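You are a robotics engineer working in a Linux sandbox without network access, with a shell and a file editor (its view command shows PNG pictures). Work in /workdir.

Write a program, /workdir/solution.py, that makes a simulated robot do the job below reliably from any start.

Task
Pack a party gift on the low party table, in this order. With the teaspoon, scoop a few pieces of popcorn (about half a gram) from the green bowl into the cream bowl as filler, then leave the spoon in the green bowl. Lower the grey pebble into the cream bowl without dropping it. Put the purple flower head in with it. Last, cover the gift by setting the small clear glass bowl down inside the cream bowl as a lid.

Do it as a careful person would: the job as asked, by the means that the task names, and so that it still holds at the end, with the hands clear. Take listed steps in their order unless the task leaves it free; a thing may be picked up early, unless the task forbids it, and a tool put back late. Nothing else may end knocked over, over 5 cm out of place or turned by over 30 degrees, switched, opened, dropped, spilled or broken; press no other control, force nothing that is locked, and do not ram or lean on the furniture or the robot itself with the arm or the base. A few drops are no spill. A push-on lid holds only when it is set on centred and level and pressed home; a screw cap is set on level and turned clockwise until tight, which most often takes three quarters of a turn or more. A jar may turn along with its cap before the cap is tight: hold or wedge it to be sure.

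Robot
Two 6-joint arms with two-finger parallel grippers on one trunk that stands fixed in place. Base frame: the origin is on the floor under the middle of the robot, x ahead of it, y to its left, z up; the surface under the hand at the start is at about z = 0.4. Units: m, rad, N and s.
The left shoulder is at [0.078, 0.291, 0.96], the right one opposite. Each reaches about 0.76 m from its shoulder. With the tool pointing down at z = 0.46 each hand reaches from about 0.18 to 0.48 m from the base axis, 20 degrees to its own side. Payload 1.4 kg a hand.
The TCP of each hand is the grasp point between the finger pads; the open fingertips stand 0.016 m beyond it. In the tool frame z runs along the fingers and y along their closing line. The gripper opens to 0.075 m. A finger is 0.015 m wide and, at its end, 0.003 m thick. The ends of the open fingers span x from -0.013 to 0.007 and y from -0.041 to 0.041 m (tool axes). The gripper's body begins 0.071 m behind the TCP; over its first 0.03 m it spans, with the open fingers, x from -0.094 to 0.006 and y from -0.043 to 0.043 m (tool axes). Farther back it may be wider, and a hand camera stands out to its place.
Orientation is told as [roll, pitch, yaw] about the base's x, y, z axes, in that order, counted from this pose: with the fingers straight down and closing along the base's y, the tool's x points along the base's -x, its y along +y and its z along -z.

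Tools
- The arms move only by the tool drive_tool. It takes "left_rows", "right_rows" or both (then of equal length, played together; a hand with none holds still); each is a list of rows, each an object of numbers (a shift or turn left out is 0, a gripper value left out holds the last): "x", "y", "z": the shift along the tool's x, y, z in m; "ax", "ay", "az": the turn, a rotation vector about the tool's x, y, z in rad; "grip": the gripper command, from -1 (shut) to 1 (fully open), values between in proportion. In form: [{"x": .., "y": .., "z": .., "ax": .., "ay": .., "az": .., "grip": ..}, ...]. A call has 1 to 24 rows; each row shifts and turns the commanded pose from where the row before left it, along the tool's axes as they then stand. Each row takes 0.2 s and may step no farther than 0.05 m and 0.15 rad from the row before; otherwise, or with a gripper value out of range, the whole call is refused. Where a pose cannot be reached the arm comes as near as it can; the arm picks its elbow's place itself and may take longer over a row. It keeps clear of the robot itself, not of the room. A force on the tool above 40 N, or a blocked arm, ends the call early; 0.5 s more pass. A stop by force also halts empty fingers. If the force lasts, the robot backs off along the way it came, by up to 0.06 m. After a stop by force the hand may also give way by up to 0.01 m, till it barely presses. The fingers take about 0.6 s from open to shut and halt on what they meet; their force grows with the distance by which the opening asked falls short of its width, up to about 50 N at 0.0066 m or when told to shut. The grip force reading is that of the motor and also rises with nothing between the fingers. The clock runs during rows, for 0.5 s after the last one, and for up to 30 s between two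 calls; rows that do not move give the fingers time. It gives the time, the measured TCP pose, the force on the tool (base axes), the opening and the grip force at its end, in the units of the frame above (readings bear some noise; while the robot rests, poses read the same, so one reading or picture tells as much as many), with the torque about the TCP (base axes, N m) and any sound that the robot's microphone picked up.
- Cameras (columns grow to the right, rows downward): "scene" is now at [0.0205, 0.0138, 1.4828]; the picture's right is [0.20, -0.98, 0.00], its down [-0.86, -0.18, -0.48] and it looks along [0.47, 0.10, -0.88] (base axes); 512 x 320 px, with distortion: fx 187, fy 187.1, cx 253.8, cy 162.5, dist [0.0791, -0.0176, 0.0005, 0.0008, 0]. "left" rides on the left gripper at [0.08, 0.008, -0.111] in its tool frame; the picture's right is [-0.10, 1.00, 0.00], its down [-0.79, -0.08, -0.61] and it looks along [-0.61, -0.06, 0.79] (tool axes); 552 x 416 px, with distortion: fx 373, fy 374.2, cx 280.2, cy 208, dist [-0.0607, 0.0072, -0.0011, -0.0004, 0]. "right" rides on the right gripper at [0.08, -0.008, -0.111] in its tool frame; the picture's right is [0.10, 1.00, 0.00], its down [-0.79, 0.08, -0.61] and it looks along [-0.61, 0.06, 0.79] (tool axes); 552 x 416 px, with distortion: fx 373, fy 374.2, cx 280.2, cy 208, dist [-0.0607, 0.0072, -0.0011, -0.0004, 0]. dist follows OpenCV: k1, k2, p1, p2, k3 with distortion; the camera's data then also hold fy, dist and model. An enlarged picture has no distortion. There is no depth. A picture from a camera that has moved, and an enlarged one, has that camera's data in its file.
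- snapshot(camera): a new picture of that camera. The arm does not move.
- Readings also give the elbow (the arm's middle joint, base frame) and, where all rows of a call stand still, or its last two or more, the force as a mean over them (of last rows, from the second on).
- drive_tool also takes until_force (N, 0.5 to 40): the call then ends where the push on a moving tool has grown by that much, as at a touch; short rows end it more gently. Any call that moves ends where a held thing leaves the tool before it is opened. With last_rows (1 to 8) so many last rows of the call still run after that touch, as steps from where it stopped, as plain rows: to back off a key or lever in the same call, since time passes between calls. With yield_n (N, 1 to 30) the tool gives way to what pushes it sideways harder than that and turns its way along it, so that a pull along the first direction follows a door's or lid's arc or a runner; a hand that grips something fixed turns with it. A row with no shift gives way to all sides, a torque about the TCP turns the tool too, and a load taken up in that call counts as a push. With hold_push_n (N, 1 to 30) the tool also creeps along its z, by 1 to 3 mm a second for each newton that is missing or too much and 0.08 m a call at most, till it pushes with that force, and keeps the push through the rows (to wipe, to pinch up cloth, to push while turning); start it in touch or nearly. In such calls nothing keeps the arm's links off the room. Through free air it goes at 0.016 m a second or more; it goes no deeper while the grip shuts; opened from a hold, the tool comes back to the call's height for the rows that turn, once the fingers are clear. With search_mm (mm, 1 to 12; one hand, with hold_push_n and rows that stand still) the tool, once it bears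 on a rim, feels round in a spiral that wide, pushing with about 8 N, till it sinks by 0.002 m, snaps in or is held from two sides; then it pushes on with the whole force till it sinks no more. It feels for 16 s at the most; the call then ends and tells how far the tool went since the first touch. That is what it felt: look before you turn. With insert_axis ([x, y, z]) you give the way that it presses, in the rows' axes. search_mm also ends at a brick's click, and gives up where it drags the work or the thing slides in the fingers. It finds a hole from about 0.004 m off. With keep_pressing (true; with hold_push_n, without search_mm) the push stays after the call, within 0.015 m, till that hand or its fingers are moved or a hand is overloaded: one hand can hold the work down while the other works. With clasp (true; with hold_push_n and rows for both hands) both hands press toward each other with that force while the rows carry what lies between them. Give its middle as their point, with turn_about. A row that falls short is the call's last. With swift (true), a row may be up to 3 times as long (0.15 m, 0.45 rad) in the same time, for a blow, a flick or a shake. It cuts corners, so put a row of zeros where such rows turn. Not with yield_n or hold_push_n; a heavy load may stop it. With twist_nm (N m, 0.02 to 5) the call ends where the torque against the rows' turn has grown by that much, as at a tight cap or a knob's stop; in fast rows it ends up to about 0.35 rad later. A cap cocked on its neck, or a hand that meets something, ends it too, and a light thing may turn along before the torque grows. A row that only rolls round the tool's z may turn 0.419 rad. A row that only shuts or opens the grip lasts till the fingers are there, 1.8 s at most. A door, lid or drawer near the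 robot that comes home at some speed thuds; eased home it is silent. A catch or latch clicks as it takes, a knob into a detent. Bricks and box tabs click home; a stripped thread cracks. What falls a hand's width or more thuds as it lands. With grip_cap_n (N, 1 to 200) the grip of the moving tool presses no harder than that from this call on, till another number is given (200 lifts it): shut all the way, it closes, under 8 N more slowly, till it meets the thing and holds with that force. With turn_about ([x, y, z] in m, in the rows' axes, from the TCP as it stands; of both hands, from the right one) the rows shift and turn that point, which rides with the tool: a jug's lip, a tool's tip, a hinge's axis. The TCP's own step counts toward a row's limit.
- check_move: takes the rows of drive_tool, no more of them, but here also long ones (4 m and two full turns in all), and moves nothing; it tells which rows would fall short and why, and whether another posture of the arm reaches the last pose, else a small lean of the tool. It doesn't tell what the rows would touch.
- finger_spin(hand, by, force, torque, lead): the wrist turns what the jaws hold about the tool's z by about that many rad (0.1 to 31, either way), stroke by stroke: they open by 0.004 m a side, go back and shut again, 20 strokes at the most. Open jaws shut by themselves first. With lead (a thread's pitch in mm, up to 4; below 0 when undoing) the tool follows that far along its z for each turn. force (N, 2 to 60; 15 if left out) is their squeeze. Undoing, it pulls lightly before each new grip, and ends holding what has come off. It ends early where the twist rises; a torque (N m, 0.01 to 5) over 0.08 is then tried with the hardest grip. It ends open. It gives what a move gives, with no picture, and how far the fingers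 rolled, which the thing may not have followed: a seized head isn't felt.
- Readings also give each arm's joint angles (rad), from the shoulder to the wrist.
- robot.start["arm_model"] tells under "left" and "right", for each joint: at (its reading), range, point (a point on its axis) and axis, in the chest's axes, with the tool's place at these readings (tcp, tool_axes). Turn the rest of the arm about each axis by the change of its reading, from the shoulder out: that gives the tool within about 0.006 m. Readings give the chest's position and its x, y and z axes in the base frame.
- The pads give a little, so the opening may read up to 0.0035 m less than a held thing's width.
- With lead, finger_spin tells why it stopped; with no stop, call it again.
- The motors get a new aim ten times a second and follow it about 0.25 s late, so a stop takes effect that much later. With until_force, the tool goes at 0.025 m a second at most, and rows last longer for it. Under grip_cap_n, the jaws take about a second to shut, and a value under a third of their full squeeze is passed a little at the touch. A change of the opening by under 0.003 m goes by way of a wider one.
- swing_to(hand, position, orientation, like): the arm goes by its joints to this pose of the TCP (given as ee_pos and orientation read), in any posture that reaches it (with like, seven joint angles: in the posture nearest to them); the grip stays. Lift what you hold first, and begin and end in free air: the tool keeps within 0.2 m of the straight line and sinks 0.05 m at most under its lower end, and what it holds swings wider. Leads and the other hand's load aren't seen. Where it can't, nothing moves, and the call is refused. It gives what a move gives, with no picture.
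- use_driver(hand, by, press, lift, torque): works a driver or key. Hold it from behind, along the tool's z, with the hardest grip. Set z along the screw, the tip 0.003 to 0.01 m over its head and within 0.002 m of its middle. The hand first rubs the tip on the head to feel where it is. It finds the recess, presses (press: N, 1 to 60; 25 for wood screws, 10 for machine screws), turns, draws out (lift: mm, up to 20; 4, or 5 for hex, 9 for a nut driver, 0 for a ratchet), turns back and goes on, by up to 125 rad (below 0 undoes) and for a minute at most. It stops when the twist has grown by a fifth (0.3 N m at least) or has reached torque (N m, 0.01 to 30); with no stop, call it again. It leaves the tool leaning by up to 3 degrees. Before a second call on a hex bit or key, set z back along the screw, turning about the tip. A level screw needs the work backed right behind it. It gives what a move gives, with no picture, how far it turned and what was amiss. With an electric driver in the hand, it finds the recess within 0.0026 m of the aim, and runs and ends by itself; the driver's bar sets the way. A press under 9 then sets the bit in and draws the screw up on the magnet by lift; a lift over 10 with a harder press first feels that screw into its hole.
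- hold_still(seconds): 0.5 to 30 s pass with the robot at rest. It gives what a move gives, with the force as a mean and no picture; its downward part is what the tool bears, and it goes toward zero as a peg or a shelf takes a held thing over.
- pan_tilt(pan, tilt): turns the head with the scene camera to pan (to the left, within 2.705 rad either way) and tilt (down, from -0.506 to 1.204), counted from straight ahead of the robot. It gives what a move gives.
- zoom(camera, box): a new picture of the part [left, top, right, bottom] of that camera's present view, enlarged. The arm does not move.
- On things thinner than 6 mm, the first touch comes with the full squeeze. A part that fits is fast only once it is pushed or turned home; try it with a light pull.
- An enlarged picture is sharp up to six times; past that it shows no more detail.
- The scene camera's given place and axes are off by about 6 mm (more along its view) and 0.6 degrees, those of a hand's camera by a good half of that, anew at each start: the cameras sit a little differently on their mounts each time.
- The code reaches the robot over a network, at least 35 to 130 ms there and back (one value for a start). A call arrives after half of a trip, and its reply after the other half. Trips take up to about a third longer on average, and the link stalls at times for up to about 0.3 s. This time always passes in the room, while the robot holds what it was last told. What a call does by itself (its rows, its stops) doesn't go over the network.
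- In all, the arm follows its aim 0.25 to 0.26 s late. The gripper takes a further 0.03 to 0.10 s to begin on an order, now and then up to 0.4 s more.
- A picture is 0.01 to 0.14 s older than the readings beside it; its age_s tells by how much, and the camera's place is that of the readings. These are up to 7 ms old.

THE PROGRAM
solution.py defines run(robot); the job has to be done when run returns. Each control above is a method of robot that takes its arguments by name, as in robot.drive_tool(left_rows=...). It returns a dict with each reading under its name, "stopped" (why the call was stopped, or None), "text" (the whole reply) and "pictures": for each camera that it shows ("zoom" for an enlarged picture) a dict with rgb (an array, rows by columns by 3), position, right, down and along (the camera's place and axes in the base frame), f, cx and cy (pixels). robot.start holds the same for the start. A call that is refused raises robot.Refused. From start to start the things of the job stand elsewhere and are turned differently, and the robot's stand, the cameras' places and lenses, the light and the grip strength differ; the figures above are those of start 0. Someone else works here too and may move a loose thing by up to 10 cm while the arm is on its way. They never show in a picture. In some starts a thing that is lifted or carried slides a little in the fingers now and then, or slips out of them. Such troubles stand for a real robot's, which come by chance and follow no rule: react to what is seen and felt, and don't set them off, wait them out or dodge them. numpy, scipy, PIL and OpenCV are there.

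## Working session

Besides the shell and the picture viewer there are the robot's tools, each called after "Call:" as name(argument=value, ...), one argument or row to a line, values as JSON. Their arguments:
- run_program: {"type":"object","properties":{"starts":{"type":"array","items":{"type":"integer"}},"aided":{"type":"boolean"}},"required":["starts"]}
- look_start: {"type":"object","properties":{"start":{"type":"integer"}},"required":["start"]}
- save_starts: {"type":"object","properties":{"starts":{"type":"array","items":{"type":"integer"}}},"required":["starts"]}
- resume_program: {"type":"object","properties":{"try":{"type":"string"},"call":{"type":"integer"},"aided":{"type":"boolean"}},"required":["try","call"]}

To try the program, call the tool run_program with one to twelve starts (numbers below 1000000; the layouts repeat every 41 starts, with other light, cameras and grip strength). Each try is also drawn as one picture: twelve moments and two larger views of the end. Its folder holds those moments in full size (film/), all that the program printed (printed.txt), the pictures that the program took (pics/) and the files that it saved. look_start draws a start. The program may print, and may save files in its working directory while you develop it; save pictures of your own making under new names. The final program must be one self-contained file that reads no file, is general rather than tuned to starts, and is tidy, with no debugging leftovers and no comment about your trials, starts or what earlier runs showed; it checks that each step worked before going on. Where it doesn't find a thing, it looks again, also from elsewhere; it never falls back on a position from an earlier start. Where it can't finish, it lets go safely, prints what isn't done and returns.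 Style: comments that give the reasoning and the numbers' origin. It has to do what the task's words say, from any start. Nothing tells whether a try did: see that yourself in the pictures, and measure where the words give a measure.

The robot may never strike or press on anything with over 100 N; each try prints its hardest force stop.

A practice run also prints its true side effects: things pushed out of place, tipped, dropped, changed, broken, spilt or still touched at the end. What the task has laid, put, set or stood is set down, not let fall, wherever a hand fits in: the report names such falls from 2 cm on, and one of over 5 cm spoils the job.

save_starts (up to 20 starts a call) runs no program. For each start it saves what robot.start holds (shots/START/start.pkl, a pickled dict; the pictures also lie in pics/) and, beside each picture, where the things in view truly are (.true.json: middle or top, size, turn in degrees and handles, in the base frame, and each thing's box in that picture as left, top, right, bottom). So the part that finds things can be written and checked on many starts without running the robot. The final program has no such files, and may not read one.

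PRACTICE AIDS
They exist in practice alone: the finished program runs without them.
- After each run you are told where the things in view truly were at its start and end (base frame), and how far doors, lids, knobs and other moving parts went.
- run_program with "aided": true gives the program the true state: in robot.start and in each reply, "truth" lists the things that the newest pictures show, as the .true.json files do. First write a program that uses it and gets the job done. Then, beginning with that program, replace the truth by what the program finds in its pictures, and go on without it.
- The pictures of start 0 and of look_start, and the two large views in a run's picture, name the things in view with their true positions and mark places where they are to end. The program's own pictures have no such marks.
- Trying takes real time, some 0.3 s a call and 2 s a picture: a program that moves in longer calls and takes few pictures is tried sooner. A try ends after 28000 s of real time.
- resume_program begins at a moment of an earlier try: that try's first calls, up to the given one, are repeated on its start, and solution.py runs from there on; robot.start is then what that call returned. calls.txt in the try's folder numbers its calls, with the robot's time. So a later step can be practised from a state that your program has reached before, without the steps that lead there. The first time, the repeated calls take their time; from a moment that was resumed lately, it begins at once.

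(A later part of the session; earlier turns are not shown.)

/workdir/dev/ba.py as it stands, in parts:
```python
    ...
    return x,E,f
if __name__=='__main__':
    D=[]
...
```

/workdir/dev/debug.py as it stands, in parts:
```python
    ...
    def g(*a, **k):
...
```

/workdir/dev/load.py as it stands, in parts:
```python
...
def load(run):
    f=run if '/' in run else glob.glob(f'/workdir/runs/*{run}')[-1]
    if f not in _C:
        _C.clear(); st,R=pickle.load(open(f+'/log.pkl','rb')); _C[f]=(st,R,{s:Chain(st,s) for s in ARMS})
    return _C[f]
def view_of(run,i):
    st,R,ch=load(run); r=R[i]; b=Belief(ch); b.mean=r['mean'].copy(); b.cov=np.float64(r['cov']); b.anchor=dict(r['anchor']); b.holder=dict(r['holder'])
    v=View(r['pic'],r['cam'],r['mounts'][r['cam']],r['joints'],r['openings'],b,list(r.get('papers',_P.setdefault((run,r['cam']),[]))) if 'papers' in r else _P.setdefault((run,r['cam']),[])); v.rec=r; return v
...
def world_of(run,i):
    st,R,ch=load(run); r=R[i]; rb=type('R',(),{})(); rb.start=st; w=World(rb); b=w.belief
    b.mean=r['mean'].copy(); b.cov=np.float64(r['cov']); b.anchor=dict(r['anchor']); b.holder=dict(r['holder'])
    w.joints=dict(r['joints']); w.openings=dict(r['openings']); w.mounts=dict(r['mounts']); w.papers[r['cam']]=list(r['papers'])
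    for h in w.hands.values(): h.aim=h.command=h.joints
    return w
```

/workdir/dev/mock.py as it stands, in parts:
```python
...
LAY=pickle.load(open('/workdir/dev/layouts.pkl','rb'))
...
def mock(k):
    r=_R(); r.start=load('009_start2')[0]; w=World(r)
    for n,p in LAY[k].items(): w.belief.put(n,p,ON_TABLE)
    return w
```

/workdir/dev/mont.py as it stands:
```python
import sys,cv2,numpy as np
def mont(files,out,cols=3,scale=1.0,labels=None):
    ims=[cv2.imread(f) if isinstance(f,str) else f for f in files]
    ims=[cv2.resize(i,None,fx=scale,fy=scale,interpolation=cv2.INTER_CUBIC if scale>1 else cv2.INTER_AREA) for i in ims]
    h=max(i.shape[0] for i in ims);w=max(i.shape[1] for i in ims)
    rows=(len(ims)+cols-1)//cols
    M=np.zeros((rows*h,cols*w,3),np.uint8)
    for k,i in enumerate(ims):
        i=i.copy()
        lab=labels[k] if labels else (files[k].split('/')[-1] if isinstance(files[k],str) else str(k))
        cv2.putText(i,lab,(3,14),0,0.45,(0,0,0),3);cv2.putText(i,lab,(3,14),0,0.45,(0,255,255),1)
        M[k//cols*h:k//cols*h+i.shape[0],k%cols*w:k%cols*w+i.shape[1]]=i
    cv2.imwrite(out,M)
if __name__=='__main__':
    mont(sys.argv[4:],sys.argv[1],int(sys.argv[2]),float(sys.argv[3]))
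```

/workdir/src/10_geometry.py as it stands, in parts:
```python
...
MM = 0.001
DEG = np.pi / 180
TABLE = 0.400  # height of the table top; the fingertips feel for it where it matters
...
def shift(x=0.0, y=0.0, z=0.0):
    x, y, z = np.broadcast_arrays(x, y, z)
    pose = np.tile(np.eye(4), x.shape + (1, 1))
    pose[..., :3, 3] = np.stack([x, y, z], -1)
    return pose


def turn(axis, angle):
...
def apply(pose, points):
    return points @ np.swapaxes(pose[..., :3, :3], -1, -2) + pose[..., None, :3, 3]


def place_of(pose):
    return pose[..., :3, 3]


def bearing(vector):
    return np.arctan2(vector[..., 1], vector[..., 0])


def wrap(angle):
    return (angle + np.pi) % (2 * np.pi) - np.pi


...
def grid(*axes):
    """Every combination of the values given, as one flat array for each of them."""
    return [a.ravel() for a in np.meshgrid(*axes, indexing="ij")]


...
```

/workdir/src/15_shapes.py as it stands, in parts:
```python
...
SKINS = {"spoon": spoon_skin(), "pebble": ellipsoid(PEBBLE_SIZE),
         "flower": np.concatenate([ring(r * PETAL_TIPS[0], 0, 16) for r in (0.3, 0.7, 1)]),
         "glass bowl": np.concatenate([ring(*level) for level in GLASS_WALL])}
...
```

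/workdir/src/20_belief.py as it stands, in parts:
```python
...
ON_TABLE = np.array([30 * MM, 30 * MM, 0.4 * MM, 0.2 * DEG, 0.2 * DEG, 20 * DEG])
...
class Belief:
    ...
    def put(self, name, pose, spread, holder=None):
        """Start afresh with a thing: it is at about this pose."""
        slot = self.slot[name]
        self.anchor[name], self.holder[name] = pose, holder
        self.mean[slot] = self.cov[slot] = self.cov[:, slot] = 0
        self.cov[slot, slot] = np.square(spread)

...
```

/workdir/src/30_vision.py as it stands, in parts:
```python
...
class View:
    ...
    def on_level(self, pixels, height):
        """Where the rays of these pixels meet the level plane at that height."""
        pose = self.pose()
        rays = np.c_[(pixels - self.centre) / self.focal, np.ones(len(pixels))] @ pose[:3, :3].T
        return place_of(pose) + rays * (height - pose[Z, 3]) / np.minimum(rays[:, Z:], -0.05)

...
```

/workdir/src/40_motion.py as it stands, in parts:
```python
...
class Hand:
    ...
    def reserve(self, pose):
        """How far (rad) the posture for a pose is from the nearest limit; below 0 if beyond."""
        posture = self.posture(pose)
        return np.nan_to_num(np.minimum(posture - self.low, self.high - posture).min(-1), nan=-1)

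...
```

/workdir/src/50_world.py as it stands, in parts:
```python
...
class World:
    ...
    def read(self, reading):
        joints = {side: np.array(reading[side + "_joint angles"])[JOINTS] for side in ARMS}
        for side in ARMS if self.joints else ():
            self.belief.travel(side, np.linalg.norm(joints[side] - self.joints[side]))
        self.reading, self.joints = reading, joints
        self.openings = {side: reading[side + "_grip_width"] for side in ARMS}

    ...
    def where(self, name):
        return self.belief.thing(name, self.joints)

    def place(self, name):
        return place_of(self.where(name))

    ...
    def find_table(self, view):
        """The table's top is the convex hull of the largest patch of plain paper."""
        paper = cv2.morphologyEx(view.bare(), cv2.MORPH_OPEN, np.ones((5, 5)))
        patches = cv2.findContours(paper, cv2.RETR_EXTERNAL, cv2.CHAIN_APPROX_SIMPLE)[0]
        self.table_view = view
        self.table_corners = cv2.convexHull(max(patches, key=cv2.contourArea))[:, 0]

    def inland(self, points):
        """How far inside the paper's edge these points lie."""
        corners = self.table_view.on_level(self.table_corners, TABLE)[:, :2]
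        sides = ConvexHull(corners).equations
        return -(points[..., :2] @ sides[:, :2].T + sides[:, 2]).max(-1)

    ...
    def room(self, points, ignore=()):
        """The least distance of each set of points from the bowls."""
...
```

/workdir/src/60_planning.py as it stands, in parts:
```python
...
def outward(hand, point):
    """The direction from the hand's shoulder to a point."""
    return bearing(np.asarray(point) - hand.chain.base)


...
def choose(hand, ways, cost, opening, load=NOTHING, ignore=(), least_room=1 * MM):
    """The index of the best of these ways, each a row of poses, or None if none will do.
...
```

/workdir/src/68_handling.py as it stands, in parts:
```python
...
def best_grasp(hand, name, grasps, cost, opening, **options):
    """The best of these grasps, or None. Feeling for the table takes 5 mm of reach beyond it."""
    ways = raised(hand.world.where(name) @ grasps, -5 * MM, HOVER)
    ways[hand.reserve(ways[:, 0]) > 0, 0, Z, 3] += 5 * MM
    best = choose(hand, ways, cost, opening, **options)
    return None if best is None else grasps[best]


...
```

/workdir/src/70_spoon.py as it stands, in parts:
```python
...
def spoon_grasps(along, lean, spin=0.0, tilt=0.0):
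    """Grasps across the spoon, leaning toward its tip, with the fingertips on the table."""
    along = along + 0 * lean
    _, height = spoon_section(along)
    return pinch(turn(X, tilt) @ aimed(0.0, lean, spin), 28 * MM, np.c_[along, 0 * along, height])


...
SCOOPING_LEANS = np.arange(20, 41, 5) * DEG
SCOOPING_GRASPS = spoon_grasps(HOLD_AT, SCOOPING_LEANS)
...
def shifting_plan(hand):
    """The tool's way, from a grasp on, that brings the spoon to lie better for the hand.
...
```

View /tmp/m.png

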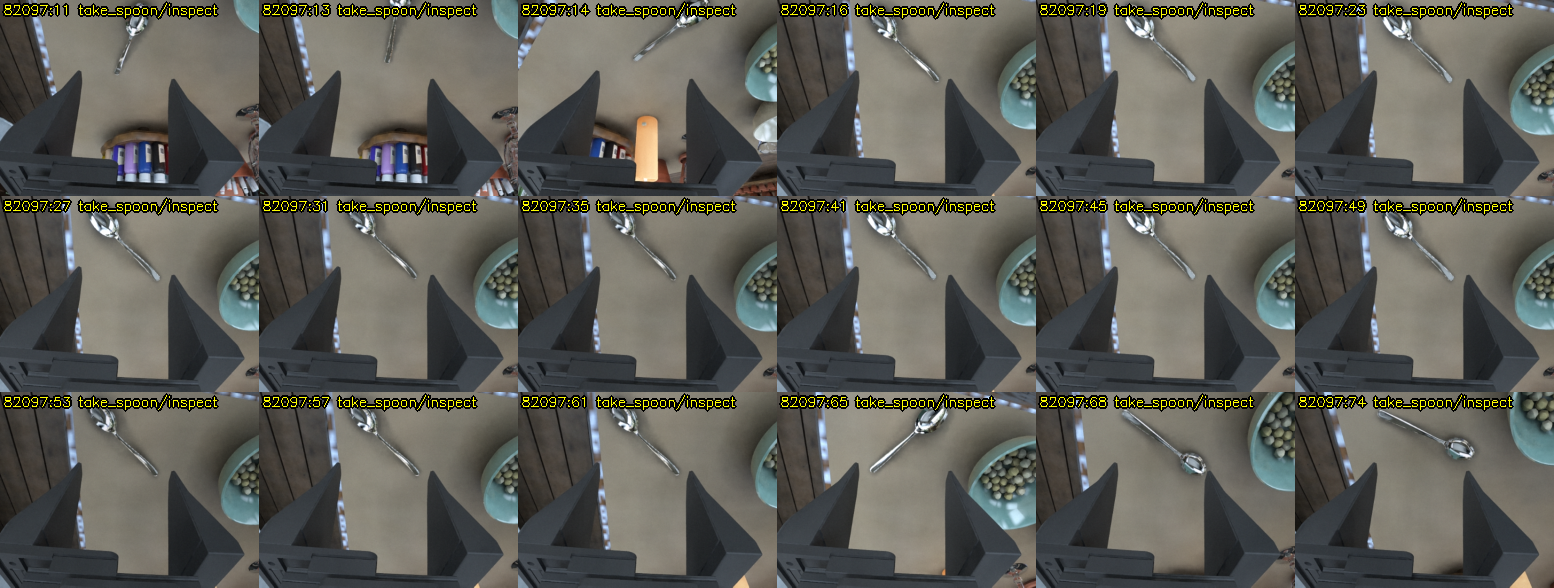

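```bash
cd /workdir && cat dev/load.py; cat dev/plan.py | head -60; cat dev/debug.py; cat src/50_world.py
```

```text
import glob,pickle,sys,os,json,time
sys.path.insert(0,'/workdir/dev')
for _f in sorted(glob.glob('/workdir/src/[0-9]*.py')): exec(compile(open(_f).read(),_f,'exec'))
from mont import mont
np.set_printoptions(precision=2,suppress=True,linewidth=190)
def true_poses(truth):
    out={}; B=sorted([t for t in truth if t['name']=='snack bowl'],key=lambda t:t['centre'][1])
    names={'teaspoon':'spoon','painted pebble':'pebble','fresh flower head':'flower','glass rinse bowl':'glass bowl'}
    for t in truth:
        n=names.get(t['name'])
        if t['name']=='snack bowl' and len(B)==2: n='green bowl' if t is B[0] else 'cream bowl'
        if n: out[n]=shift(t['centre'][0],t['centre'][1],t['foot_top_z'][0])@turn(Z,t['yaw']*DEG)
    return out
def draw(view,sights=(),extra=()):
    im=view.rgb[...,::-1].copy(); im[view.hidden]=im[view.hidden]//2+np.uint8([60,0,0])
    for s in sights:
        for p in s.pixels: cv2.circle(im,(int(p[0]*4+2),int(p[1]*4+2)),4,(0,0,255),-1,shift=2)
    for P in extra:
        for p in P: cv2.circle(im,(int(p[0]*4+2),int(p[1]*4+2)),3,(0,255,0),-1,shift=2)
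    return im
_C={};_P={}
def load(run):
    f=run if '/' in run else glob.glob(f'/workdir/runs/*{run}')[-1]
    if f not in _C:
        _C.clear(); st,R=pickle.load(open(f+'/log.pkl','rb')); _C[f]=(st,R,{s:Chain(st,s) for s in ARMS})
    return _C[f]
def view_of(run,i):
    st,R,ch=load(run); r=R[i]; b=Belief(ch); b.mean=r['mean'].copy(); b.cov=np.float64(r['cov']); b.anchor=dict(r['anchor']); b.holder=dict(r['holder'])
    v=View(r['pic'],r['cam'],r['mounts'][r['cam']],r['joints'],r['openings'],b,list(r.get('papers',_P.setdefault((run,r['cam']),[]))) if 'papers' in r else _P.setdefault((run,r['cam']),[])); v.rec=r; return v
def grey(m,lo,hi): return cv2.cvtColor(np.uint8(255*ramp(np.nan_to_num(m),lo,hi)),cv2.COLOR_GRAY2BGR)
def crop(im,c,h,out=300):
    M=np.float32([[out/2/h,0,out/2-c[0]*out/2/h],[0,out/2/h,out/2-c[1]*out/2/h]]); return cv2.warpAffine(im,M,(out,out),flags=cv2.INTER_LINEAR)
def world_of(run,i):
    st,R,ch=load(run); r=R[i]; rb=type('R',(),{})(); rb.start=st; w=World(rb); b=w.belief
    b.mean=r['mean'].copy(); b.cov=np.float64(r['cov']); b.anchor=dict(r['anchor']); b.holder=dict(r['holder'])
    w.joints=dict(r['joints']); w.openings=dict(r['openings']); w.mounts=dict(r['mounts']); w.papers[r['cam']]=list(r['papers'])
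    for h in w.hands.values(): h.aim=h.command=h.joints
    return w
exec(open('/workdir/dev/mock.py').read())
import time
def held(w,h,name,g,width):
    w.belief.put(name,np.linalg.inv(g),IN_HAND,h.side); w.openings[h.side]=width
for k in LAY:
    t0=time.time(); w=mock(k); h=w.hands['right']; out=[k]
    w.inland=lambda p: np.minimum(p[...,0]-.30,p[...,1]+.45)
    w.mounts['scene']=shift(.02,0,1.48)
    try:
        for n in range(4):
            g=best_grasp(h,'spoon',SCOOPING_GRASPS,abs(SCOOPING_LEANS-30*DEG),.03)
            if g is not None: break
            tools=shifting_plan(h); a=w.where('spoon')
            if tools is None:
                az=outward(h,place_of(a)); w.belief.put('spoon',shift(-.045*np.cos(az),-.045*np.sin(az))@a,ON_TABLE); out.append('draw'); continue
            g0=np.linalg.inv(a)@tools[0]; w.belief.put('spoon',tools[-1]@np.linalg.inv(g0),ON_TABLE); b=w.where('spoon')
            out.append('shift(at %.0f z%s: %.0f->%.0f %.0fmm)'%(g0[0,3]*1e3,g0[:3,2].round(1),bearing(a[:3,0])/DEG,bearing(b[:3,0])/DEG,apart(place_of(a),place_of(b))*1e3))
        held(w,h,'spoon',g,.006); H=h.held()
        W=way_in_green(h,SCOOP); S=(W@H)[2]; out.append('scoop %.0f roll %.0f'%(bearing(S[:3,0])/DEG,np.arcsin(S[2,1])/DEG))
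        way_in_green(h,LAY_DOWN); showing_pose(h)
        W=pouring_way(h); S=(W@H)[-1]; c=apply(S,SPOON_CUP[None])[0]-w.place('cream bowl'); out.append('pour head %.0f dip %.0f roll %.0f r %.0f z %.0f'%(bearing(S[:3,0])/DEG,-np.arcsin(S[2,0])/DEG,np.arctan2(S[2,1],S[2,2])/DEG,apart(c,[0,0])*1e3,c[2]*1e3))
    except Trouble as e: out.append('TROUBLE '+str(e))
    if 'left' in sys.argv:
      out=[k]; h=w.hands['left']; grabbed={}
      def inspect(*a): pass
      def come_down(hand,name,g,opening,above=0): grabbed['g']=g; hand.aim=w.joints['left']=hand.posture(hand.within_reach(w.where(name)@g))
      touch_down=lambda *a: come_down(*a)
      def take(hand,name,g,*a): held(w,hand,name,g,{'pebble':.038,'flower':.045,'glass bowl':.003}[name])
      def draw_in(hand,name,p):
          a=w.where(name); az=outward(hand,place_of(a)); w.belief.put(name,shift(-.045*np.cos(az),-.045*np.sin(az))@a,ON_TABLE); out.append('draw')
      Hand.rise=lambda *a,**k: None
      pieces=np.c_[apply(turn(Z,k*1.),np.array([[30,0,0],[28,14,0],[28,-14,0],[17,7,0]])*MM)[:,:2],np.zeros(4)]; c=w.place('cream bowl')
      try:
        take_pebble(h); out.append('peb z%s'%grabbed['g'][:3,2].round(1)); T=pebble_place(h,pieces); P=T@h.held(); w.belief.put('pebble',P,IN_BOWL)
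        loc=apply(np.linalg.inv(P),pieces+c)[:,:2]; out.append('off %.0f under %.2f room %.0f'%(apart(place_of(P),c)*1e3,np.linalg.norm(loc/(PEBBLE_SIZE+PIECE_SIZE)[:2]*2,axis=1).min(),1e3*w.room(apply(T,hand_skin('left',.044)))))
        take_flower(h); out.append('fl z%s'%grabbed['g'][:3,2].round(1)); T=flower_place(h,pieces); P=T@h.held(); w.belief.put('flower',P,IN_BOWL); out.append('r %.0f z %.0f tilt %.0f'%(apart(place_of(P),c)*1e3,(P[2,3]-.4)*1e3,np.arccos(min(1,P[2,2]))/DEG))
        take_glass(h); out.append('gl z%s'%grabbed['g'][:3,2].round(1)); T=lid_place(h); out.append('room %.0f res %.2f'%(1e3*w.room(apply(T,hand_skin('left',.012))),h.reserve(T)))
      except Trouble as e: out.append('TROUBLE '+str(e))
    print(*out,'%.1fs'%(time.time()-t0))
# ---- practice only: logging
import pickle, time, traceback
np.set_printoptions(precision=1, suppress=True, linewidth=200)
_LOG = open('log.txt', 'w'); _REC = []; _DRV = []; _W = [None]
def say(*a):
    print('%6.1f' % (_W[0].reading['time_s'] if _W[0] else 0), *a, file=_LOG, flush=True)
def true_poses(truth):
    out={}; B=[t for t in truth if t['name']=='snack bowl']
    names={'teaspoon':'spoon','painted pebble':'pebble','fresh flower head':'flower','glass rinse bowl':'glass bowl'}
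    for t in truth:
        n=names.get(t['name'])
        if t['name']=='snack bowl' and len(B)==2: n='green bowl' if t['centre'][1]==min(b['centre'][1] for b in B) else 'cream bowl'
        if n: out[n]=shift(t['centre'][0],t['centre'][1],t['foot_top_z'][0])@turn(Z,t['yaw']*DEG)
    return out
_init = World.__init__
def _i(self, robot):
    _init(self, robot); _W[0] = self; self.truth = robot.start.get('truth'); self.tag = ''; self.npic = 0
World.__init__ = _i
_call = World.call
def _c(self, control, **a):
    r = _call(self, control, **a); b = self.belief
    if control == 'drive_tool': _DRV.append((a, self.joints, {k: v for k, v in r.items() if k.endswith(('_pos', 'orientation', 'force', 'time_s', 'stopped', 'width'))}))
    if r.get('pictures'):
        self.truth = r.get('truth'); self.npic += 1
        _REC.append(dict(cam=a['camera'], pic=list(r['pictures'].values())[0], joints=self.joints, openings=self.openings, truth=self.truth, tag=self.tag or '/'.join(_STACK[-2:]), papers=list(self.papers[a['camera']]), t=self.reading['time_s'],
                         mean=b.mean.copy(), cov=b.cov.astype('f4'), anchor=dict(b.anchor), holder=dict(b.holder), mounts=dict(self.mounts)))
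        say('PIC', len(_REC) - 1, a['camera'], _REC[-1]['tag'])
    odd = [k for k in r if ' ' in k and not k.endswith(('joint angles', 'mean force')) and k not in ('chest position', 'chest axes', 'head pan, tilt', 'stops so far') and 'joints allow' not in k and 'it has an f' not in k]
    if odd or r.get('stopped'): say('ODD', control, r.get('stopped'), {k: r[k] for k in odd})
    return r
World.call = _c
_play = Hand.play
def _p(self, postures, touching=False):
    try: _play(self, postures, touching)
    finally:
        want = self.chain.forward(np.array(postures[-1])); got = self.chain.forward(self.joints)
        say(self.side[0], 'T' if touching else ' ', 'n%d' % len(postures), 'at', place_of(self.pose()) * 1e3, 'err', (place_of(got) - place_of(want)) * 1e3, 'dq', np.nan_to_num(np.round((self.joints - postures[-1]) * 1e3)).astype(int), 'F', np.array(self.world.reading[self.side + '_ft_force']), 'w %.1f' % (self.opening * 1e3))
Hand.play = _p
_grip = Hand.grip
def _g(self, opening, force=200):
    w = _grip(self, opening, force); say(self.side[0], 'grip %.0f cap %s -> %.1f' % (opening * 1e3, force, w * 1e3), self.world.reading[self.side + '_gripper_force']); return w
Hand.grip = _g
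_learn = World.learn
def _l(self, name, s):
    v = s.view; before = np.linalg.inv(v.pose()) @ self.belief.thing(name, v.joints)
    ok = _learn(self, name, s); after = np.linalg.inv(v.pose()) @ self.belief.thing(name, v.joints); d = six_of(np.linalg.inv(before) @ after)
    say('  learn', name, 'ok' if ok else 'REJ', 'shown %.2f share %.2f' % (s.shown, s.share), 'd', d[:3] * 1e3, d[3:] / DEG, '->', self.place(name) * 1e3, '%.0f' % (bearing(self.where(name)[:3, 0]) / DEG))
    return ok
World.learn = _l
_STACK = []
def _wrap(name):
    f = globals()[name]
    def g(*a, **k):
        _STACK.append(name); say('>>', name, *[x for x in a if isinstance(x, str)])
        try:
            r = f(*a, **k)
            if name.startswith('popcorn_'): say('COUNT', name, len(r))
            if name == 'look_at_hold':
                h = a[0]; t = [t for t in _W[0].truth or [] if t['name'] == 'teaspoon']; P = _W[0].where('spoon')
                say('ROLL %.0f' % (r / DEG), 'x %.0f' % (np.linalg.inv(h.held())[X, 3] * 1e3), *(['tilt %d/%.0f' % (t[0]['tilt'], np.arccos(P[2, 2]) / DEG)] if t and P[2, 2] > 0.85 else []))
            if name == 'flower_place':
                P = r @ a[0].held(); say('PLAN flower r %.0f tilt %.0f z %.0f' % (apart(place_of(P), _W[0].place('cream bowl')) * 1e3, np.arccos(P[2, 2]) / DEG, P[2, 3] * 1e3 - 400), (place_of(P) - _W[0].place('cream bowl')) * 1e3)
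            if name == 'has_stayed' and not r: say('NOT STAYED')
            return r
        except Trouble as e: say('TROUBLE', name, e); raise
        finally: _STACK.pop()
    g.__name__ = name; globals()[name] = g
for _n in 'tip_back has_flower flower_place flatten_spoon set_down give_up look_at_hold find_things search calibrate inspect has_stayed take_spoon pinch_spoon shifting_plan go_through_green pour popcorn_in_cream popcorn_on_spoon scoop_popcorn leave_spoon make_way rake_flower take_pebble lower_pebble draw_in take_flower put_flower take_glass set_lid over_cream is_in_cream has_spoon lift_out_spoon recover let_go'.split():
    if _n in globals(): _wrap(_n)
STEPS = [(globals()[f.__name__], t) for f, t in STEPS]
_feel = Hand.feel_down
def _f(self, *a, **k):
    r = _feel(self, *a, **k); say('TOUCH', r, 'tip %.1f' % ((fingertips(self.pose(), self.opening)[:, Z].min() - TABLE) * 1e3), 'load %.1f' % ((apply(self.pose(), self.load())[:, Z].min() - TABLE) * 1e3) if self.holds else ''); return r
Hand.feel_down = _f
_view = World.view
_NAMES = {'spoon': 'teaspoon', 'pebble': 'painted pebble', 'flower': 'fresh flower head', 'glass bowl': 'glass rinse bowl'}
def _v(self, *a, **k):
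    v = _view(self, *a, **k)
    for h in self.hands.values():
        for t in (self.truth or []):
            if h.holds and t['name'] == _NAMES.get(h.holds):
                P = self.where(h.holds); T = true_poses(self.truth); off = next((place_of(T[b]) - self.place(b) for b in BOWLS[::-1] if b in T), np.zeros(3))
                say('HELD', h.holds, 'true-believed', (np.array(t['centre']) - off - apply(P, np.array([[0, 0, t['size'][2] / 2]]))[0]) * 1e3, 'yaw', t['yaw'], '%.0f' % (bearing(P[:3, 0]) / DEG), 'tilt', t['tilt'], '%.0f' % (np.arccos(min(P[2, 2], 1)) / DEG), 'w %.1f' % (h.opening * 1e3))
    return v
World.view = _v
ATTEMPTS = 1 if "spill" in globals() else 3
_run = run
def run(robot):
    try:
        _run(robot); w = _W[0]; w.tag = 'END'; w.view("scene", w.place("cream bowl") + [0, 0, 0.03], 0.3)
    except Exception:
        say(traceback.format_exc()); print("CRASH", traceback.format_exc()[-120:])
    finally: pickle.dump((robot.start, _REC), open('log.pkl', 'wb')); pickle.dump(_DRV, open('drv.pkl', 'wb'))


# --------------------------------------------------------------------------- the world


class World:
    """The robot, its two hands, and what is known of the things on the table."""

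    def __init__(self, robot):
        self.robot = robot
        self.chains = {side: Chain(robot.start, side) for side in ARMS}
        self.belief = Belief(self.chains)
        self.joints = None
        self.read(robot.start)
        self.hands = {side: Hand(self, side) for side in ARMS}
        self.lenses = dict(robot.start["pictures"])
        self.mounts = {side: np.linalg.inv(self.chains[side].forward(self.joints[side]))
                       @ camera_pose(self.lenses[side]) for side in ARMS}
        self.papers = {camera: [] for camera in self.lenses}
        self.table_view = self.table_corners = None
        self.handled = set()  # the things that the fingers have been at

    def read(self, reading):
        joints = {side: np.array(reading[side + "_joint angles"])[JOINTS] for side in ARMS}
        for side in ARMS if self.joints else ():
            self.belief.travel(side, np.linalg.norm(joints[side] - self.joints[side]))
        self.reading, self.joints = reading, joints
        self.openings = {side: reading[side + "_grip_width"] for side in ARMS}

    def call(self, control, **arguments):
        reply = getattr(self.robot, control)(**arguments)
        if "left_joint angles" in reply:
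            self.read(reply)
        return reply

    def where(self, name):
        return self.belief.thing(name, self.joints)

    def place(self, name):
        return place_of(self.where(name))

    def turn_head(self, pan, tilt):
        self.call("pan_tilt", pan=pan, tilt=tilt)
        picture = self.call("snapshot", camera="scene")["pictures"]["scene"]
        self.mounts["scene"] = camera_pose(picture)

    def view(self, camera, point=None, size=None):
        """A new view; with point, enlarged to show about size (m) from top to bottom there."""
        if camera in ARMS:  # the soft arm creeps on after a move, and a picture is up to 0.14 s old
            self.call("hold_still", seconds=0.5)
        if point is None:
            picture = self.call("snapshot", camera=camera)["pictures"][camera]
        else:
            lens, pose = self.lenses[camera], self.mounts[camera]
            if camera in ARMS:
                pose = self.hands[camera].pose() @ pose
            point = apply(np.linalg.inv(pose), np.array([point]))[0]
            ray = point[:2] / point[Z]
            ray = ray * np.polyval([lens["dist"][1], lens["dist"][0], 1], ray @ ray)
            whole = np.array(lens["rgb"].shape[1::-1])
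            half = whole / 2 * np.clip(size * lens["f"] / point[Z] / whole[1], 1 / 6, 1)
            middle = np.clip(ray * lens["f"] + [lens["cx"], lens["cy"]], half, whole - half)
            frame = [float(edge) for edge in (*middle - half, *middle + half)]
            picture = self.call("zoom", camera=camera, box=frame)["pictures"]["zoom"]
        return View(picture, camera, self.mounts[camera], self.joints, self.openings, self.belief,
                    self.papers[camera])

    def learn(self, name, sighting):
        """Take a sighting into the belief, unless it does not fit what is known."""
        view, belief = sighting.view, self.belief

        def misfit(state):
            pose = np.linalg.inv(view.pose(state)) @ belief.thing(name, view.joints, state)
            return sighting.errors(pose) / sighting.noise

        arms = [side for side in ARMS if side in (view.camera, belief.holder[name])]
        entries = [name, view.camera + " camera"] + arms + [side + " give" for side in arms]
        return belief.update(misfit, entries, limit=50)

    def ground(self, name, point):
        """The point under this one that the thing would rest on: in a bowl, or on the table."""
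        height = TABLE
        if name == "glass bowl" and self.is_over(point, "cream bowl"):
            height += BOWL_FLOOR + PEBBLE_SIZE[Z]
        elif name in ("pebble", "flower") and any(self.is_over(point, bowl) for bowl in VESSELS):
            height += BOWL_FLOOR
        return np.r_[point[:2], height]

    def stands(self, name):
        """Whether the thing has been found, and is in no hand."""
        return name in self.belief.anchor and not self.belief.holder[name]

    def is_over(self, point, bowl):
        return self.stands(bowl) and apart(point, self.place(bowl)) < 55 * MM

    def settle(self, name, pose):
        """The thing has been moved or let go: it rests at about this pose."""
        foot = self.ground(name, place_of(pose))
        spread = ON_TABLE if foot[Z] == TABLE else ANYHOW
        if name == "pebble" and self.is_over(foot, "glass bowl"):
            spread = IN_BOWL
        turns = name in ("pebble", "spoon")  # the others are round, and keep the base's axes
        self.belief.put(name, shift(*foot) @ turn(Z, turns * bearing(pose[:3, X])),
                        spread * [1, 1, 1, 1, 1, turns])

    def accept(self, name, sighting):
        """Learn from a sighting. If it does not fit, it is a poor one or the thing was moved."""
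        if self.stands(name):
            if self.learn(name, sighting):
                return
            if apart(place_of(sighting.pose), self.place(name)) < 12 * MM and sighting.share < 0.9:
                return
        # One view tells the direction of a thing far better than its distance.
        view, point = sighting.view, place_of(sighting.pose)
        foot = view.on_level(view.pixels(point[None]), self.ground(name, point)[Z])[0]
        self.settle(name, shift(*foot - point) @ sighting.pose)
        self.learn(name, sighting)

    def see(self, view, name, reach=0.13):
        """Find a thing near where it was; tells whether.

        The reach covers the 10 cm by which someone else may have moved it.
        """
        middle = self.ground(name, self.place(name))
        sighting = LOOKS[name].find(view, middle, reach, self.where(name))
        if sighting:
            self.accept(name, sighting)
        return sighting is not None

    def find_table(self, view):
        """The table's top is the convex hull of the largest patch of plain paper."""
        paper = cv2.morphologyEx(view.bare(), cv2.MORPH_OPEN, np.ones((5, 5)))
        patches = cv2.findContours(paper, cv2.RETR_EXTERNAL, cv2.CHAIN_APPROX_SIMPLE)[0]
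        self.table_view = view
        self.table_corners = cv2.convexHull(max(patches, key=cv2.contourArea))[:, 0]

    def inland(self, points):
        """How far inside the paper's edge these points lie."""
        corners = self.table_view.on_level(self.table_corners, TABLE)[:, :2]
        sides = ConvexHull(corners).equations
        return -(points[..., :2] @ sides[:, :2].T + sides[:, 2]).max(-1)

    def find_fingers(self, views):
        """The fingertips' places in a hand's pictures tell how its camera sits on it."""
        view = views[0]
        half = view.openings[view.camera] / 2
        for sign in (-1, 1):
            tip = (FINGERTIP + [0, half, 0]) * [1, sign, 1]

            def pixel(state, tip=tip):
                mount = view.mount @ nudge(self.belief.entry(view.camera + " camera", state))
                return view.flatten(apply(np.linalg.inv(mount), tip[None]))[0]

            found = [fingertip(v, pixel(None)) for v in views]
            found = [p for p in found if p is not None]
            if found:
                seen = np.median(found, axis=0)
                self.belief.update(lambda state: pixel(state) - seen, [view.camera + " camera"], 20)

    def room(self, points, ignore=()):
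        """The least distance of each set of points from the bowls."""
        room = np.ones(points.shape[:-2])
        for name, vessel in VESSELS.items():
            if self.stands(name) and name not in ignore:
                distances = vessel.distance(points, self.place(name))
                room = np.minimum(room, distances.min(-1, initial=1))
        return room
```

```bash
cd /workdir && cat dev/mock.py; cat src/65_search.py; cat > /tmp/t1.py <<'E'
exec(open('/workdir/dev/load.py').read())
run='033_start82097'
w=world_of(run,19); w.find_table(view_of(run,2)); w.table_view.belief=w.belief
h=w.hands['right']; spoon=w.where('spoon'); print(place_of(spoon),bearing(spoon[:3,0])/DEG, w.place('green bowl'))
print(w.table_view.on_level(w.table_corners,TABLE)[:,:2].T)
along, lean, spin, tilt = grid(MM * np.array([-42, -15, 0, 12, 47]), np.arange(-45, 46, 15) * DEG, [0, np.pi], np.array([-14, 0, 14]) * DEG)
grasps = spoon_grasps(along, lean, spin, tilt)
us=((tilt == 0) | (abs(along) < 20 * MM))
for hd in range(-180,180,15):
    P=shift(*place_of(spoon))@turn(Z,hd*DEG)
    r=h.reserve(shift(z=-5*MM)@P@grasps)>0
    print(hd, 'spin0',sorted(set(np.round(lean[r&us&(spin==0)]/DEG))), 'spinpi',sorted(set(np.round(lean[r&us&(spin>0)]/DEG))), 'inland %.0f'%(1e3*w.inland(apply(P,SKINS['spoon'][::4])).min()), 'room %.0f'%(1e3*w.room(apply(P,SKINS['spoon'][::4])+[0,0,.05])))
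print(h.low,h.high)
E
python3 /tmp/t1.py
```

```text
exec(open('/workdir/dev/load.py').read())
LAY=pickle.load(open('/workdir/dev/layouts.pkl','rb'))
class _R: pass
def mock(k):
    r=_R(); r.start=load('009_start2')[0]; w=World(r)
    for n,p in LAY[k].items(): w.belief.put(n,p,ON_TABLE)
    return w


# --------------------------------------------------------------------------- looking for things

BOWLS = ("green bowl", "cream bowl")


def park(hand):
    """Up and out to the side, where the arm hides nothing from the head."""
    sign = 1 if hand.side == "left" else -1
    hand.travel(shift(0.33, sign * 0.46, 0.70) @ aimed(sign * 0.5, 0.0))


def pick_out(world, names, views, middles):
    """Take in the best sighting of each thing in these views. Gives the names not found."""
    missing = []
    for name in names:
        found = [LOOKS[name].find(view, middle, 0.24) for view, middle in zip(views, middles)]
        best = max(filter(None, found), key=lambda s: s.score * s.share * s.shown, default=None)
        if best:
            world.accept(name, best)
        else:
            missing.append(name)
    return missing


def search(world, *names):
    """Look for things all over the table: with the head, and then with the hands' cameras."""
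    for hand in world.hands.values():
        park(hand)
    middles = [np.array([0.47, y, TABLE]) for y in (-0.26, 0, 0.26)]
    names = pick_out(world, names, [world.view("scene", m, 0.42) for m in middles], middles)
    for side, ys in (("left", (0.1, 0.3)), ("right", (-0.1, -0.3))):
        hand = world.hands[side]
        for middle in (np.array([0.48, y, TABLE]) for y in ys if names):
            hand.travel(vantage(hand, middle, 0.33))
            names = pick_out(world, names, [world.view(side)], [middle])
            park(hand)
    if names:
        raise Trouble(f"the {names[0]} is not to be found")


def glance(hand, name):
    """One picture from the hand: tells whether the thing was found in it.

    The bowls are taken in whenever they show, since they tie the views together.
    """
    world = hand.world
    view = world.view(hand.side)
    for bowl in VESSELS:
        if bowl != name and world.stands(bowl):
            in_view = np.isfinite(view.sample(view.light, view.pixels(world.place(bowl)[None])))
            world.see(view, bowl, reach=0.13 if in_view else 0.03)
    return world.see(view, name)


def has_stayed(hand, name):
    """Look, without moving, whether a thing is still where it was. Someone may have moved it."""
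    world = hand.world
    before = world.place(name)
    seen = glance(hand, name) or world.see(world.view("scene", before, 0.35), name)
    return seen and apart(world.place(name), before) < 12 * MM


def calibrate(hand, bowl):
    """Three views of a bowl from different sides show how the arm's readings err."""
    world, views = hand.world, []
    inward = 1 if hand.side == "right" else -1
    hand.grip(WIDEST)
    for distance, aside, lean in ((0.33, 0, 0), (0.28, 0.5, 0), (0.25, -0.3, 25 * DEG)):
        hand.travel(vantage(hand, world.place(bowl) + [0, 0, 0.05], distance, inward * aside, lean))
        views.append(world.view(hand.side))
        for name in BOWLS:
            world.see(views[-1], name)
    world.find_fingers(views)


def inspect(hand, name):
    """Find a thing from close by. If it does not show, look from elsewhere, then all over."""
    world = hand.world
    for aside in (0, 0.6, 0, -0.6, 0.3):
        before = world.place(name)
        hand.travel(vantage(hand, before + [0, 0, LOOKS[name].height], 0.23, aside))
        if hand.opening < 50 * MM and not hand.holds:
            hand.grip(WIDEST)  # shut fingers stand in the middle of the picture
        if glance(hand, name):
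            if apart(world.place(name), before) < 40 * MM:  # else it was at the picture's edge
                return
        elif aside:
            search(world, name)
    raise Trouble(f"the {name} does not show from close by")
[ 0.44 -0.29  0.4 ] -131.9884135658122 [ 0.45 -0.1   0.4 ]
[[ 0.72  0.7   0.59  0.55  0.5   0.4   0.38  0.37  0.37  0.37  0.37  0.37  0.71]
 [-0.36 -0.36 -0.36 -0.36 -0.36 -0.36 -0.36 -0.36 -0.32 -0.19  0.05  0.07  0.08]]
-180 spin0 [] spinpi [np.float64(-30.0), np.float64(-15.0), np.float64(0.0)] inland 3 room 114
-165 spin0 [] spinpi [np.float64(-45.0), np.float64(-30.0), np.float64(-15.0), np.float64(0.0)] inland 5 room 105
-150 spin0 [] spinpi [np.float64(-45.0), np.float64(-30.0), np.float64(-15.0), np.float64(0.0)] inland 10 room 89
-135 spin0 [np.float64(-30.0)] spinpi [np.float64(-45.0), np.float64(-30.0), np.float64(-15.0), np.float64(0.0)] inland 19 room 73
-120 spin0 [np.float64(-30.0), np.float64(-15.0), np.float64(0.0), np.float64(15.0)] spinpi [np.float64(-45.0), np.float64(-30.0), np.float64(-15.0), np.float64(0.0), np.float64(15.0)] inland 13 room 61
-105 spin0 [np.float64(-30.0), np.float64(-15.0), np.float64(0.0), np.float64(15.0), np.float64(30.0)] spinpi [np.float64(-45.0), np.float64(-30.0), np.float64(-15.0), np.float64(0.0), np.float64(15.0)] inland 6 room 52
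-90 spin0 [np.float64(-30.0), np.float64(-15.0), np.float64(0.0), np.float64(15.0), np.float64(30.0), np.float64(45.0)] spinpi [np.float64(-45.0), np.float64(-30.0), np.float64(-15.0), np.float64(0.0), np.float64(15.0)] inland 4 room 50
-75 spin0 [np.float64(-15.0), np.float64(0.0), np.float64(15.0), np.float64(30.0), np.float64(45.0)] spinpi [np.float64(-30.0), np.float64(-15.0), np.float64(0.0), np.float64(15.0), np.float64(30.0)] inland 6 room 55
-60 spin0 [np.float64(-15.0), np.float64(0.0), np.float64(15.0), np.float64(30.0), np.float64(45.0)] spinpi [np.float64(-15.0), np.float64(0.0), np.float64(15.0), np.float64(30.0)] inland 12 room 66
-45 spin0 [np.float64(0.0), np.float64(15.0), np.float64(30.0), np.float64(45.0)] spinpi [np.float64(15.0), np.float64(30.0)] inland 21 room 81
-30 spin0 [np.float64(0.0), np.float64(15.0), np.float64(30.0), np.float64(45.0)] spinpi [] inland 11 room 98
-15 spin0 [np.float64(0.0), np.float64(15.0), np.float64(30.0), np.float64(45.0)] spinpi [] inland 3 room 111
0 spin0 [np.float64(0.0), np.float64(15.0), np.float64(30.0), np.float64(45.0)] spinpi [] inland 1 room 108
15 spin0 [np.float64(0.0), np.float64(15.0), np.float64(30.0), np.float64(45.0)] spinpi [] inland 2 room 95
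30 spin0 [np.float64(0.0), np.float64(15.0), np.float64(30.0), np.float64(45.0)] spinpi [] inland 9 room 83
45 spin0 [np.float64(0.0), np.float64(15.0), np.float64(30.0), np.float64(45.0)] spinpi [np.float64(30.0)] inland 19 room 70
60 spin0 [np.float64(-15.0), np.float64(0.0), np.float64(15.0), np.float64(30.0), np.float64(45.0)] spinpi [np.float64(-15.0), np.float64(0.0), np.float64(15.0), np.float64(30.0)] inland 12 room 60
75 spin0 [np.float64(-15.0), np.float64(0.0), np.float64(15.0), np.float64(30.0), np.float64(45.0)] spinpi [np.float64(-30.0), np.float64(-15.0), np.float64(0.0), np.float64(15.0), np.float64(30.0)] inland 4 room 53
90 spin0 [np.float64(-15.0), np.float64(0.0), np.float64(15.0), np.float64(30.0), np.float64(45.0)] spinpi [np.float64(-45.0), np.float64(-30.0), np.float64(-15.0), np.float64(0.0), np.float64(15.0), np.float64(30.0)] inland 2 room 51
105 spin0 [np.float64(-30.0), np.float64(-15.0), np.float64(0.0), np.float64(15.0), np.float64(30.0)] spinpi [np.float64(-45.0), np.float64(-30.0), np.float64(-15.0), np.float64(0.0), np.float64(15.0)] inland 4 room 55
120 spin0 [np.float64(-30.0), np.float64(-15.0), np.float64(0.0), np.float64(15.0)] spinpi [np.float64(-45.0), np.float64(-30.0), np.float64(-15.0), np.float64(0.0), np.float64(15.0)] inland 11 room 64
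135 spin0 [np.float64(-30.0), np.float64(-15.0)] spinpi [np.float64(-45.0), np.float64(-30.0), np.float64(-15.0), np.float64(0.0)] inland 20 room 77
150 spin0 [] spinpi [np.float64(-45.0), np.float64(-30.0), np.float64(-15.0), np.float64(0.0)] inland 12 room 89
165 spin0 [] spinpi [np.float64(-45.0), np.float64(-30.0), np.float64(-15.0), np.float64(0.0)] inland 5 room 103
[-2.58  0.    0.42 -1.    0.04 -2.06] [0.93 2.05 3.05 1.53 3.1  2.06]
```

```bash
cd /workdir && cat > /tmp/t1.py <<'E'
exec(open('/workdir/dev/load.py').read())
run='033_start82097'
w=world_of(run,19); w.find_table(view_of(run,2)); w.table_view.belief=w.belief
hand=h=w.hands['right']; world=w; spoon=w.where('spoon')
along, lean, spin, tilt = grid(MM * np.array([-42, -15, 0, 12, 47]), np.arange(-45, 46, 15) * DEG, [0, np.pi], np.array([-14, 0, 14]) * DEG)
grasps = spoon_grasps(along, lean, spin, tilt)
usable = ((tilt == 0) | (abs(along) < 20 * MM)) & (hand.reserve(shift(z=-5 * MM) @ spoon @ grasps) > 0)
grasps=grasps[usable]
radius, aside, swing = grid(np.arange(0.38, 0.49, 0.025), np.arange(-0.2, 0.21, 0.1), np.arange(-200, 201, 20) * DEG)
way = outward(hand, place_of(spoon)) + aside
step = hand.chain.base[:2] + radius[:, None] * np.c_[np.cos(way), np.sin(way)] - spoon[:2, 3]
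part = np.linspace(0, 1, 7)
moves = shift(step[:, :1] * part, step[:, 1:] * part) @ spoon @ turn(Z, swing[:, None] * part)
points = apply(moves, SKINS["spoon"][::4])
free = ((world.inland(points[:, -1]).min(-1) > 15 * MM) & (world.room(points).min(-1) > 10 * MM) & (world.room(points[:, -1] + [0, 0, 0.05]) > 45 * MM))
askew = abs(wrap(bearing(moves[:, -1, :3, X]) - way))
reserve = hand.reserve(shift(z=-5 * MM) @ moves[:, -1:] @ SCOOPING_GRASPS[1:4]).max(-1)
move_cost = (np.where(reserve > 0.05, 0.2 * askew, 3 + askew + 10 * radius) + 0.1 * abs(swing) + 4 * np.linalg.norm(step, axis=1))
for i in np.argsort(move_cost):
    if free[i]:
        ways=moves[i][None]@grasps[:,None]
        n=(hand.reserve(ways).min(-1)>=0).sum()
        if n: print('r %.3f a %.1f sw %.0f cost %.2f'%(radius[i],aside[i],swing[i]/DEG,move_cost[i]), n, choose(hand,ways,np.zeros(len(ways)),.05))
print(hand.chain.base)
E
python3 /tmp/t1.py
```

```text
r 0.380 a 0.0 sw 0 cost 9.13 42 1
r 0.380 a 0.0 sw -100 cost 9.18 25 1
r 0.405 a 0.0 sw 0 cost 9.48 36 1
r 0.405 a 0.0 sw -100 cost 9.53 22 1
r 0.430 a 0.0 sw 0 cost 9.83 29 1
r 0.405 a 0.0 sw -80 cost 9.85 23 1
r 0.405 a 0.0 sw -20 cost 9.87 32 1
r 0.430 a 0.0 sw -100 cost 9.88 17 1
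r 0.430 a 0.1 sw 0 cost 9.99 28 1
r 0.405 a 0.1 sw -20 cost 10.05 31 1
r 0.405 a 0.1 sw -60 cost 10.15 24 1
r 0.405 a 0.0 sw -60 cost 10.16 24 1
r 0.455 a 0.0 sw 0 cost 10.18 20 7
r 0.430 a 0.0 sw -80 cost 10.20 21 1
r 0.430 a 0.0 sw -20 cost 10.22 28 1
r 0.455 a 0.0 sw -100 cost 10.23 15 6
r 0.405 a 0.0 sw -40 cost 10.25 27 1
r 0.455 a 0.1 sw 0 cost 10.33 21 7
r 0.405 a -0.1 sw -60 cost 10.35 24 1
r 0.480 a 0.1 sw 20 cost 10.36 7 8
r 0.430 a 0.1 sw -20 cost 10.38 27 1
r 0.405 a 0.1 sw -40 cost 10.44 25 1
r 0.430 a 0.1 sw -60 cost 10.47 24 1
r 0.430 a 0.0 sw -60 cost 10.51 24 1
r 0.480 a 0.0 sw 0 cost 10.53 14 8
r 0.455 a 0.0 sw -80 cost 10.55 20 6
r 0.455 a 0.0 sw -20 cost 10.57 24 7
r 0.480 a 0.0 sw -100 cost 10.58 10 6
r 0.430 a 0.0 sw -40 cost 10.60 29 1
r 0.480 a 0.1 sw 0 cost 10.67 13 8
r 0.455 a 0.1 sw -20 cost 10.71 24 7
r 0.430 a 0.1 sw -40 cost 10.76 28 1
r 0.455 a 0.1 sw -60 cost 10.80 22 7
r 0.455 a 0.0 sw -60 cost 10.86 22 7
r 0.480 a 0.0 sw -80 cost 10.90 16 6
r 0.480 a 0.0 sw -20 cost 10.92 18 8
r 0.455 a 0.0 sw -40 cost 10.95 23 7
r 0.480 a 0.1 sw -20 cost 11.05 18 8
r 0.455 a 0.1 sw -40 cost 11.10 22 7
r 0.480 a 0.1 sw -60 cost 11.15 18 6
r 0.480 a 0.0 sw -60 cost 11.21 17 6
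r 0.480 a 0.0 sw -40 cost 11.30 19 30
r 0.480 a 0.1 sw -40 cost 11.44 18 30
[ 0.06 -0.3   0.92]
```

```bash
cd /workdir && nproc && cat > dev/turnsim.py <<'E'
# turnsim.py : how many moves bring the spoon to lie well, over layouts and random poses
exec(open('/workdir/dev/mock.py').read())
from multiprocessing import Pool
def one(job):
    k,seed=job; rng=np.random.default_rng(seed*100+k); w=mock(k); h=w.hands['right']; g=w.place('glass bowl')
    w.inland=lambda p: np.minimum(p[...,0]-g[0]+.17,p[...,1]-g[1]+.60)
    a=w.where('spoon')
    while seed:
        P=shift(*place_of(a)+np.r_[rng.uniform(-.05,.05,2),0])@turn(Z,rng.uniform(-np.pi,np.pi)); pts=apply(P,SKINS['spoon'])
        if w.inland(pts).min()>0.005 and w.room(pts+[0,0,.05])>0.015: w.belief.put('spoon',P,ON_TABLE); break
    out=['%.0f,%.0f@%.0f'%(*w.place('spoon')[:2]*1e3,bearing(w.where('spoon')[:3,0])/DEG)]; t0=time.time()
    for n in range(9):
        if best_grasp(h,'spoon',SCOOPING_GRASPS,abs(SCOOPING_LEANS-30*DEG),.03) is not None: break
        tools=shifting_plan(h); a=w.where('spoon')
        if tools is None:
            az=outward(h,place_of(a)); b=shift(-.04*np.cos(az),-.04*np.sin(az))@a; out.append('draw')
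        else: b=tools[-1]@np.linalg.inv(np.linalg.inv(a)@tools[0])
        b=shift(*rng.normal(0,.003,2))@b@turn(Z,rng.normal(0,2*DEG)); w.belief.put('spoon',b,ON_TABLE)
        out.append('%.0f,%.0f@%.0f'%(*place_of(b)[:2]*1e3,bearing(b[:3,0])/DEG))
    return k,seed,n,out,time.time()-t0
if __name__=='__main__':
    R=Pool().map(one,[(k,s) for k in LAY for s in range(int(sys.argv[1]))],1)
    print(np.bincount([r[2] for r in R]),'max s %.1f'%max(r[4] for r in R))
    for r in [r for r in R if r[2]>=4][:14]: print(r[0],r[1],r[2],*r[3])
E
time OMP_NUM_THREADS=1 python3 dev/turnsim.py 8
```

```text
2
[120 145  41   7   3   1   1   1   1] max s 2.2
4 5 6 434,-305@164 435,-340@-135 438,-341@-135 441,-341@-133 440,-340@-135 433,-346@-136 493,-309@65
12 5 5 446,-310@-167 446,-314@133 440,-319@132 438,-321@131 435,-324@131 438,-321@-69
15 0 7 613,-235@174 draw 569,-242@175 436,-256@136 433,-253@135 446,-288@134 440,-287@135 444,-286@138 491,-285@-65
15 2 8 654,-280@178 draw 616,-282@179 draw 572,-289@179 436,-294@141 438,-294@142 441,-292@-137 444,-291@-140 440,-295@-143 442,-296@134 440,-262@134
15 3 4 642,-197@-65 draw 605,-199@-63 draw 561,-213@-64 draw 517,-222@-65 488,-231@-10
15 4 4 640,-212@121 draw 603,-220@118 draw 559,-225@116 draw 516,-229@116 490,-278@17
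18 2 4 635,-271@108 draw 595,-273@107 draw 558,-279@105 draw 515,-278@102 512,-278@20
real	0m22.224s
user	0m39.428s
sys	0m1.800s
```

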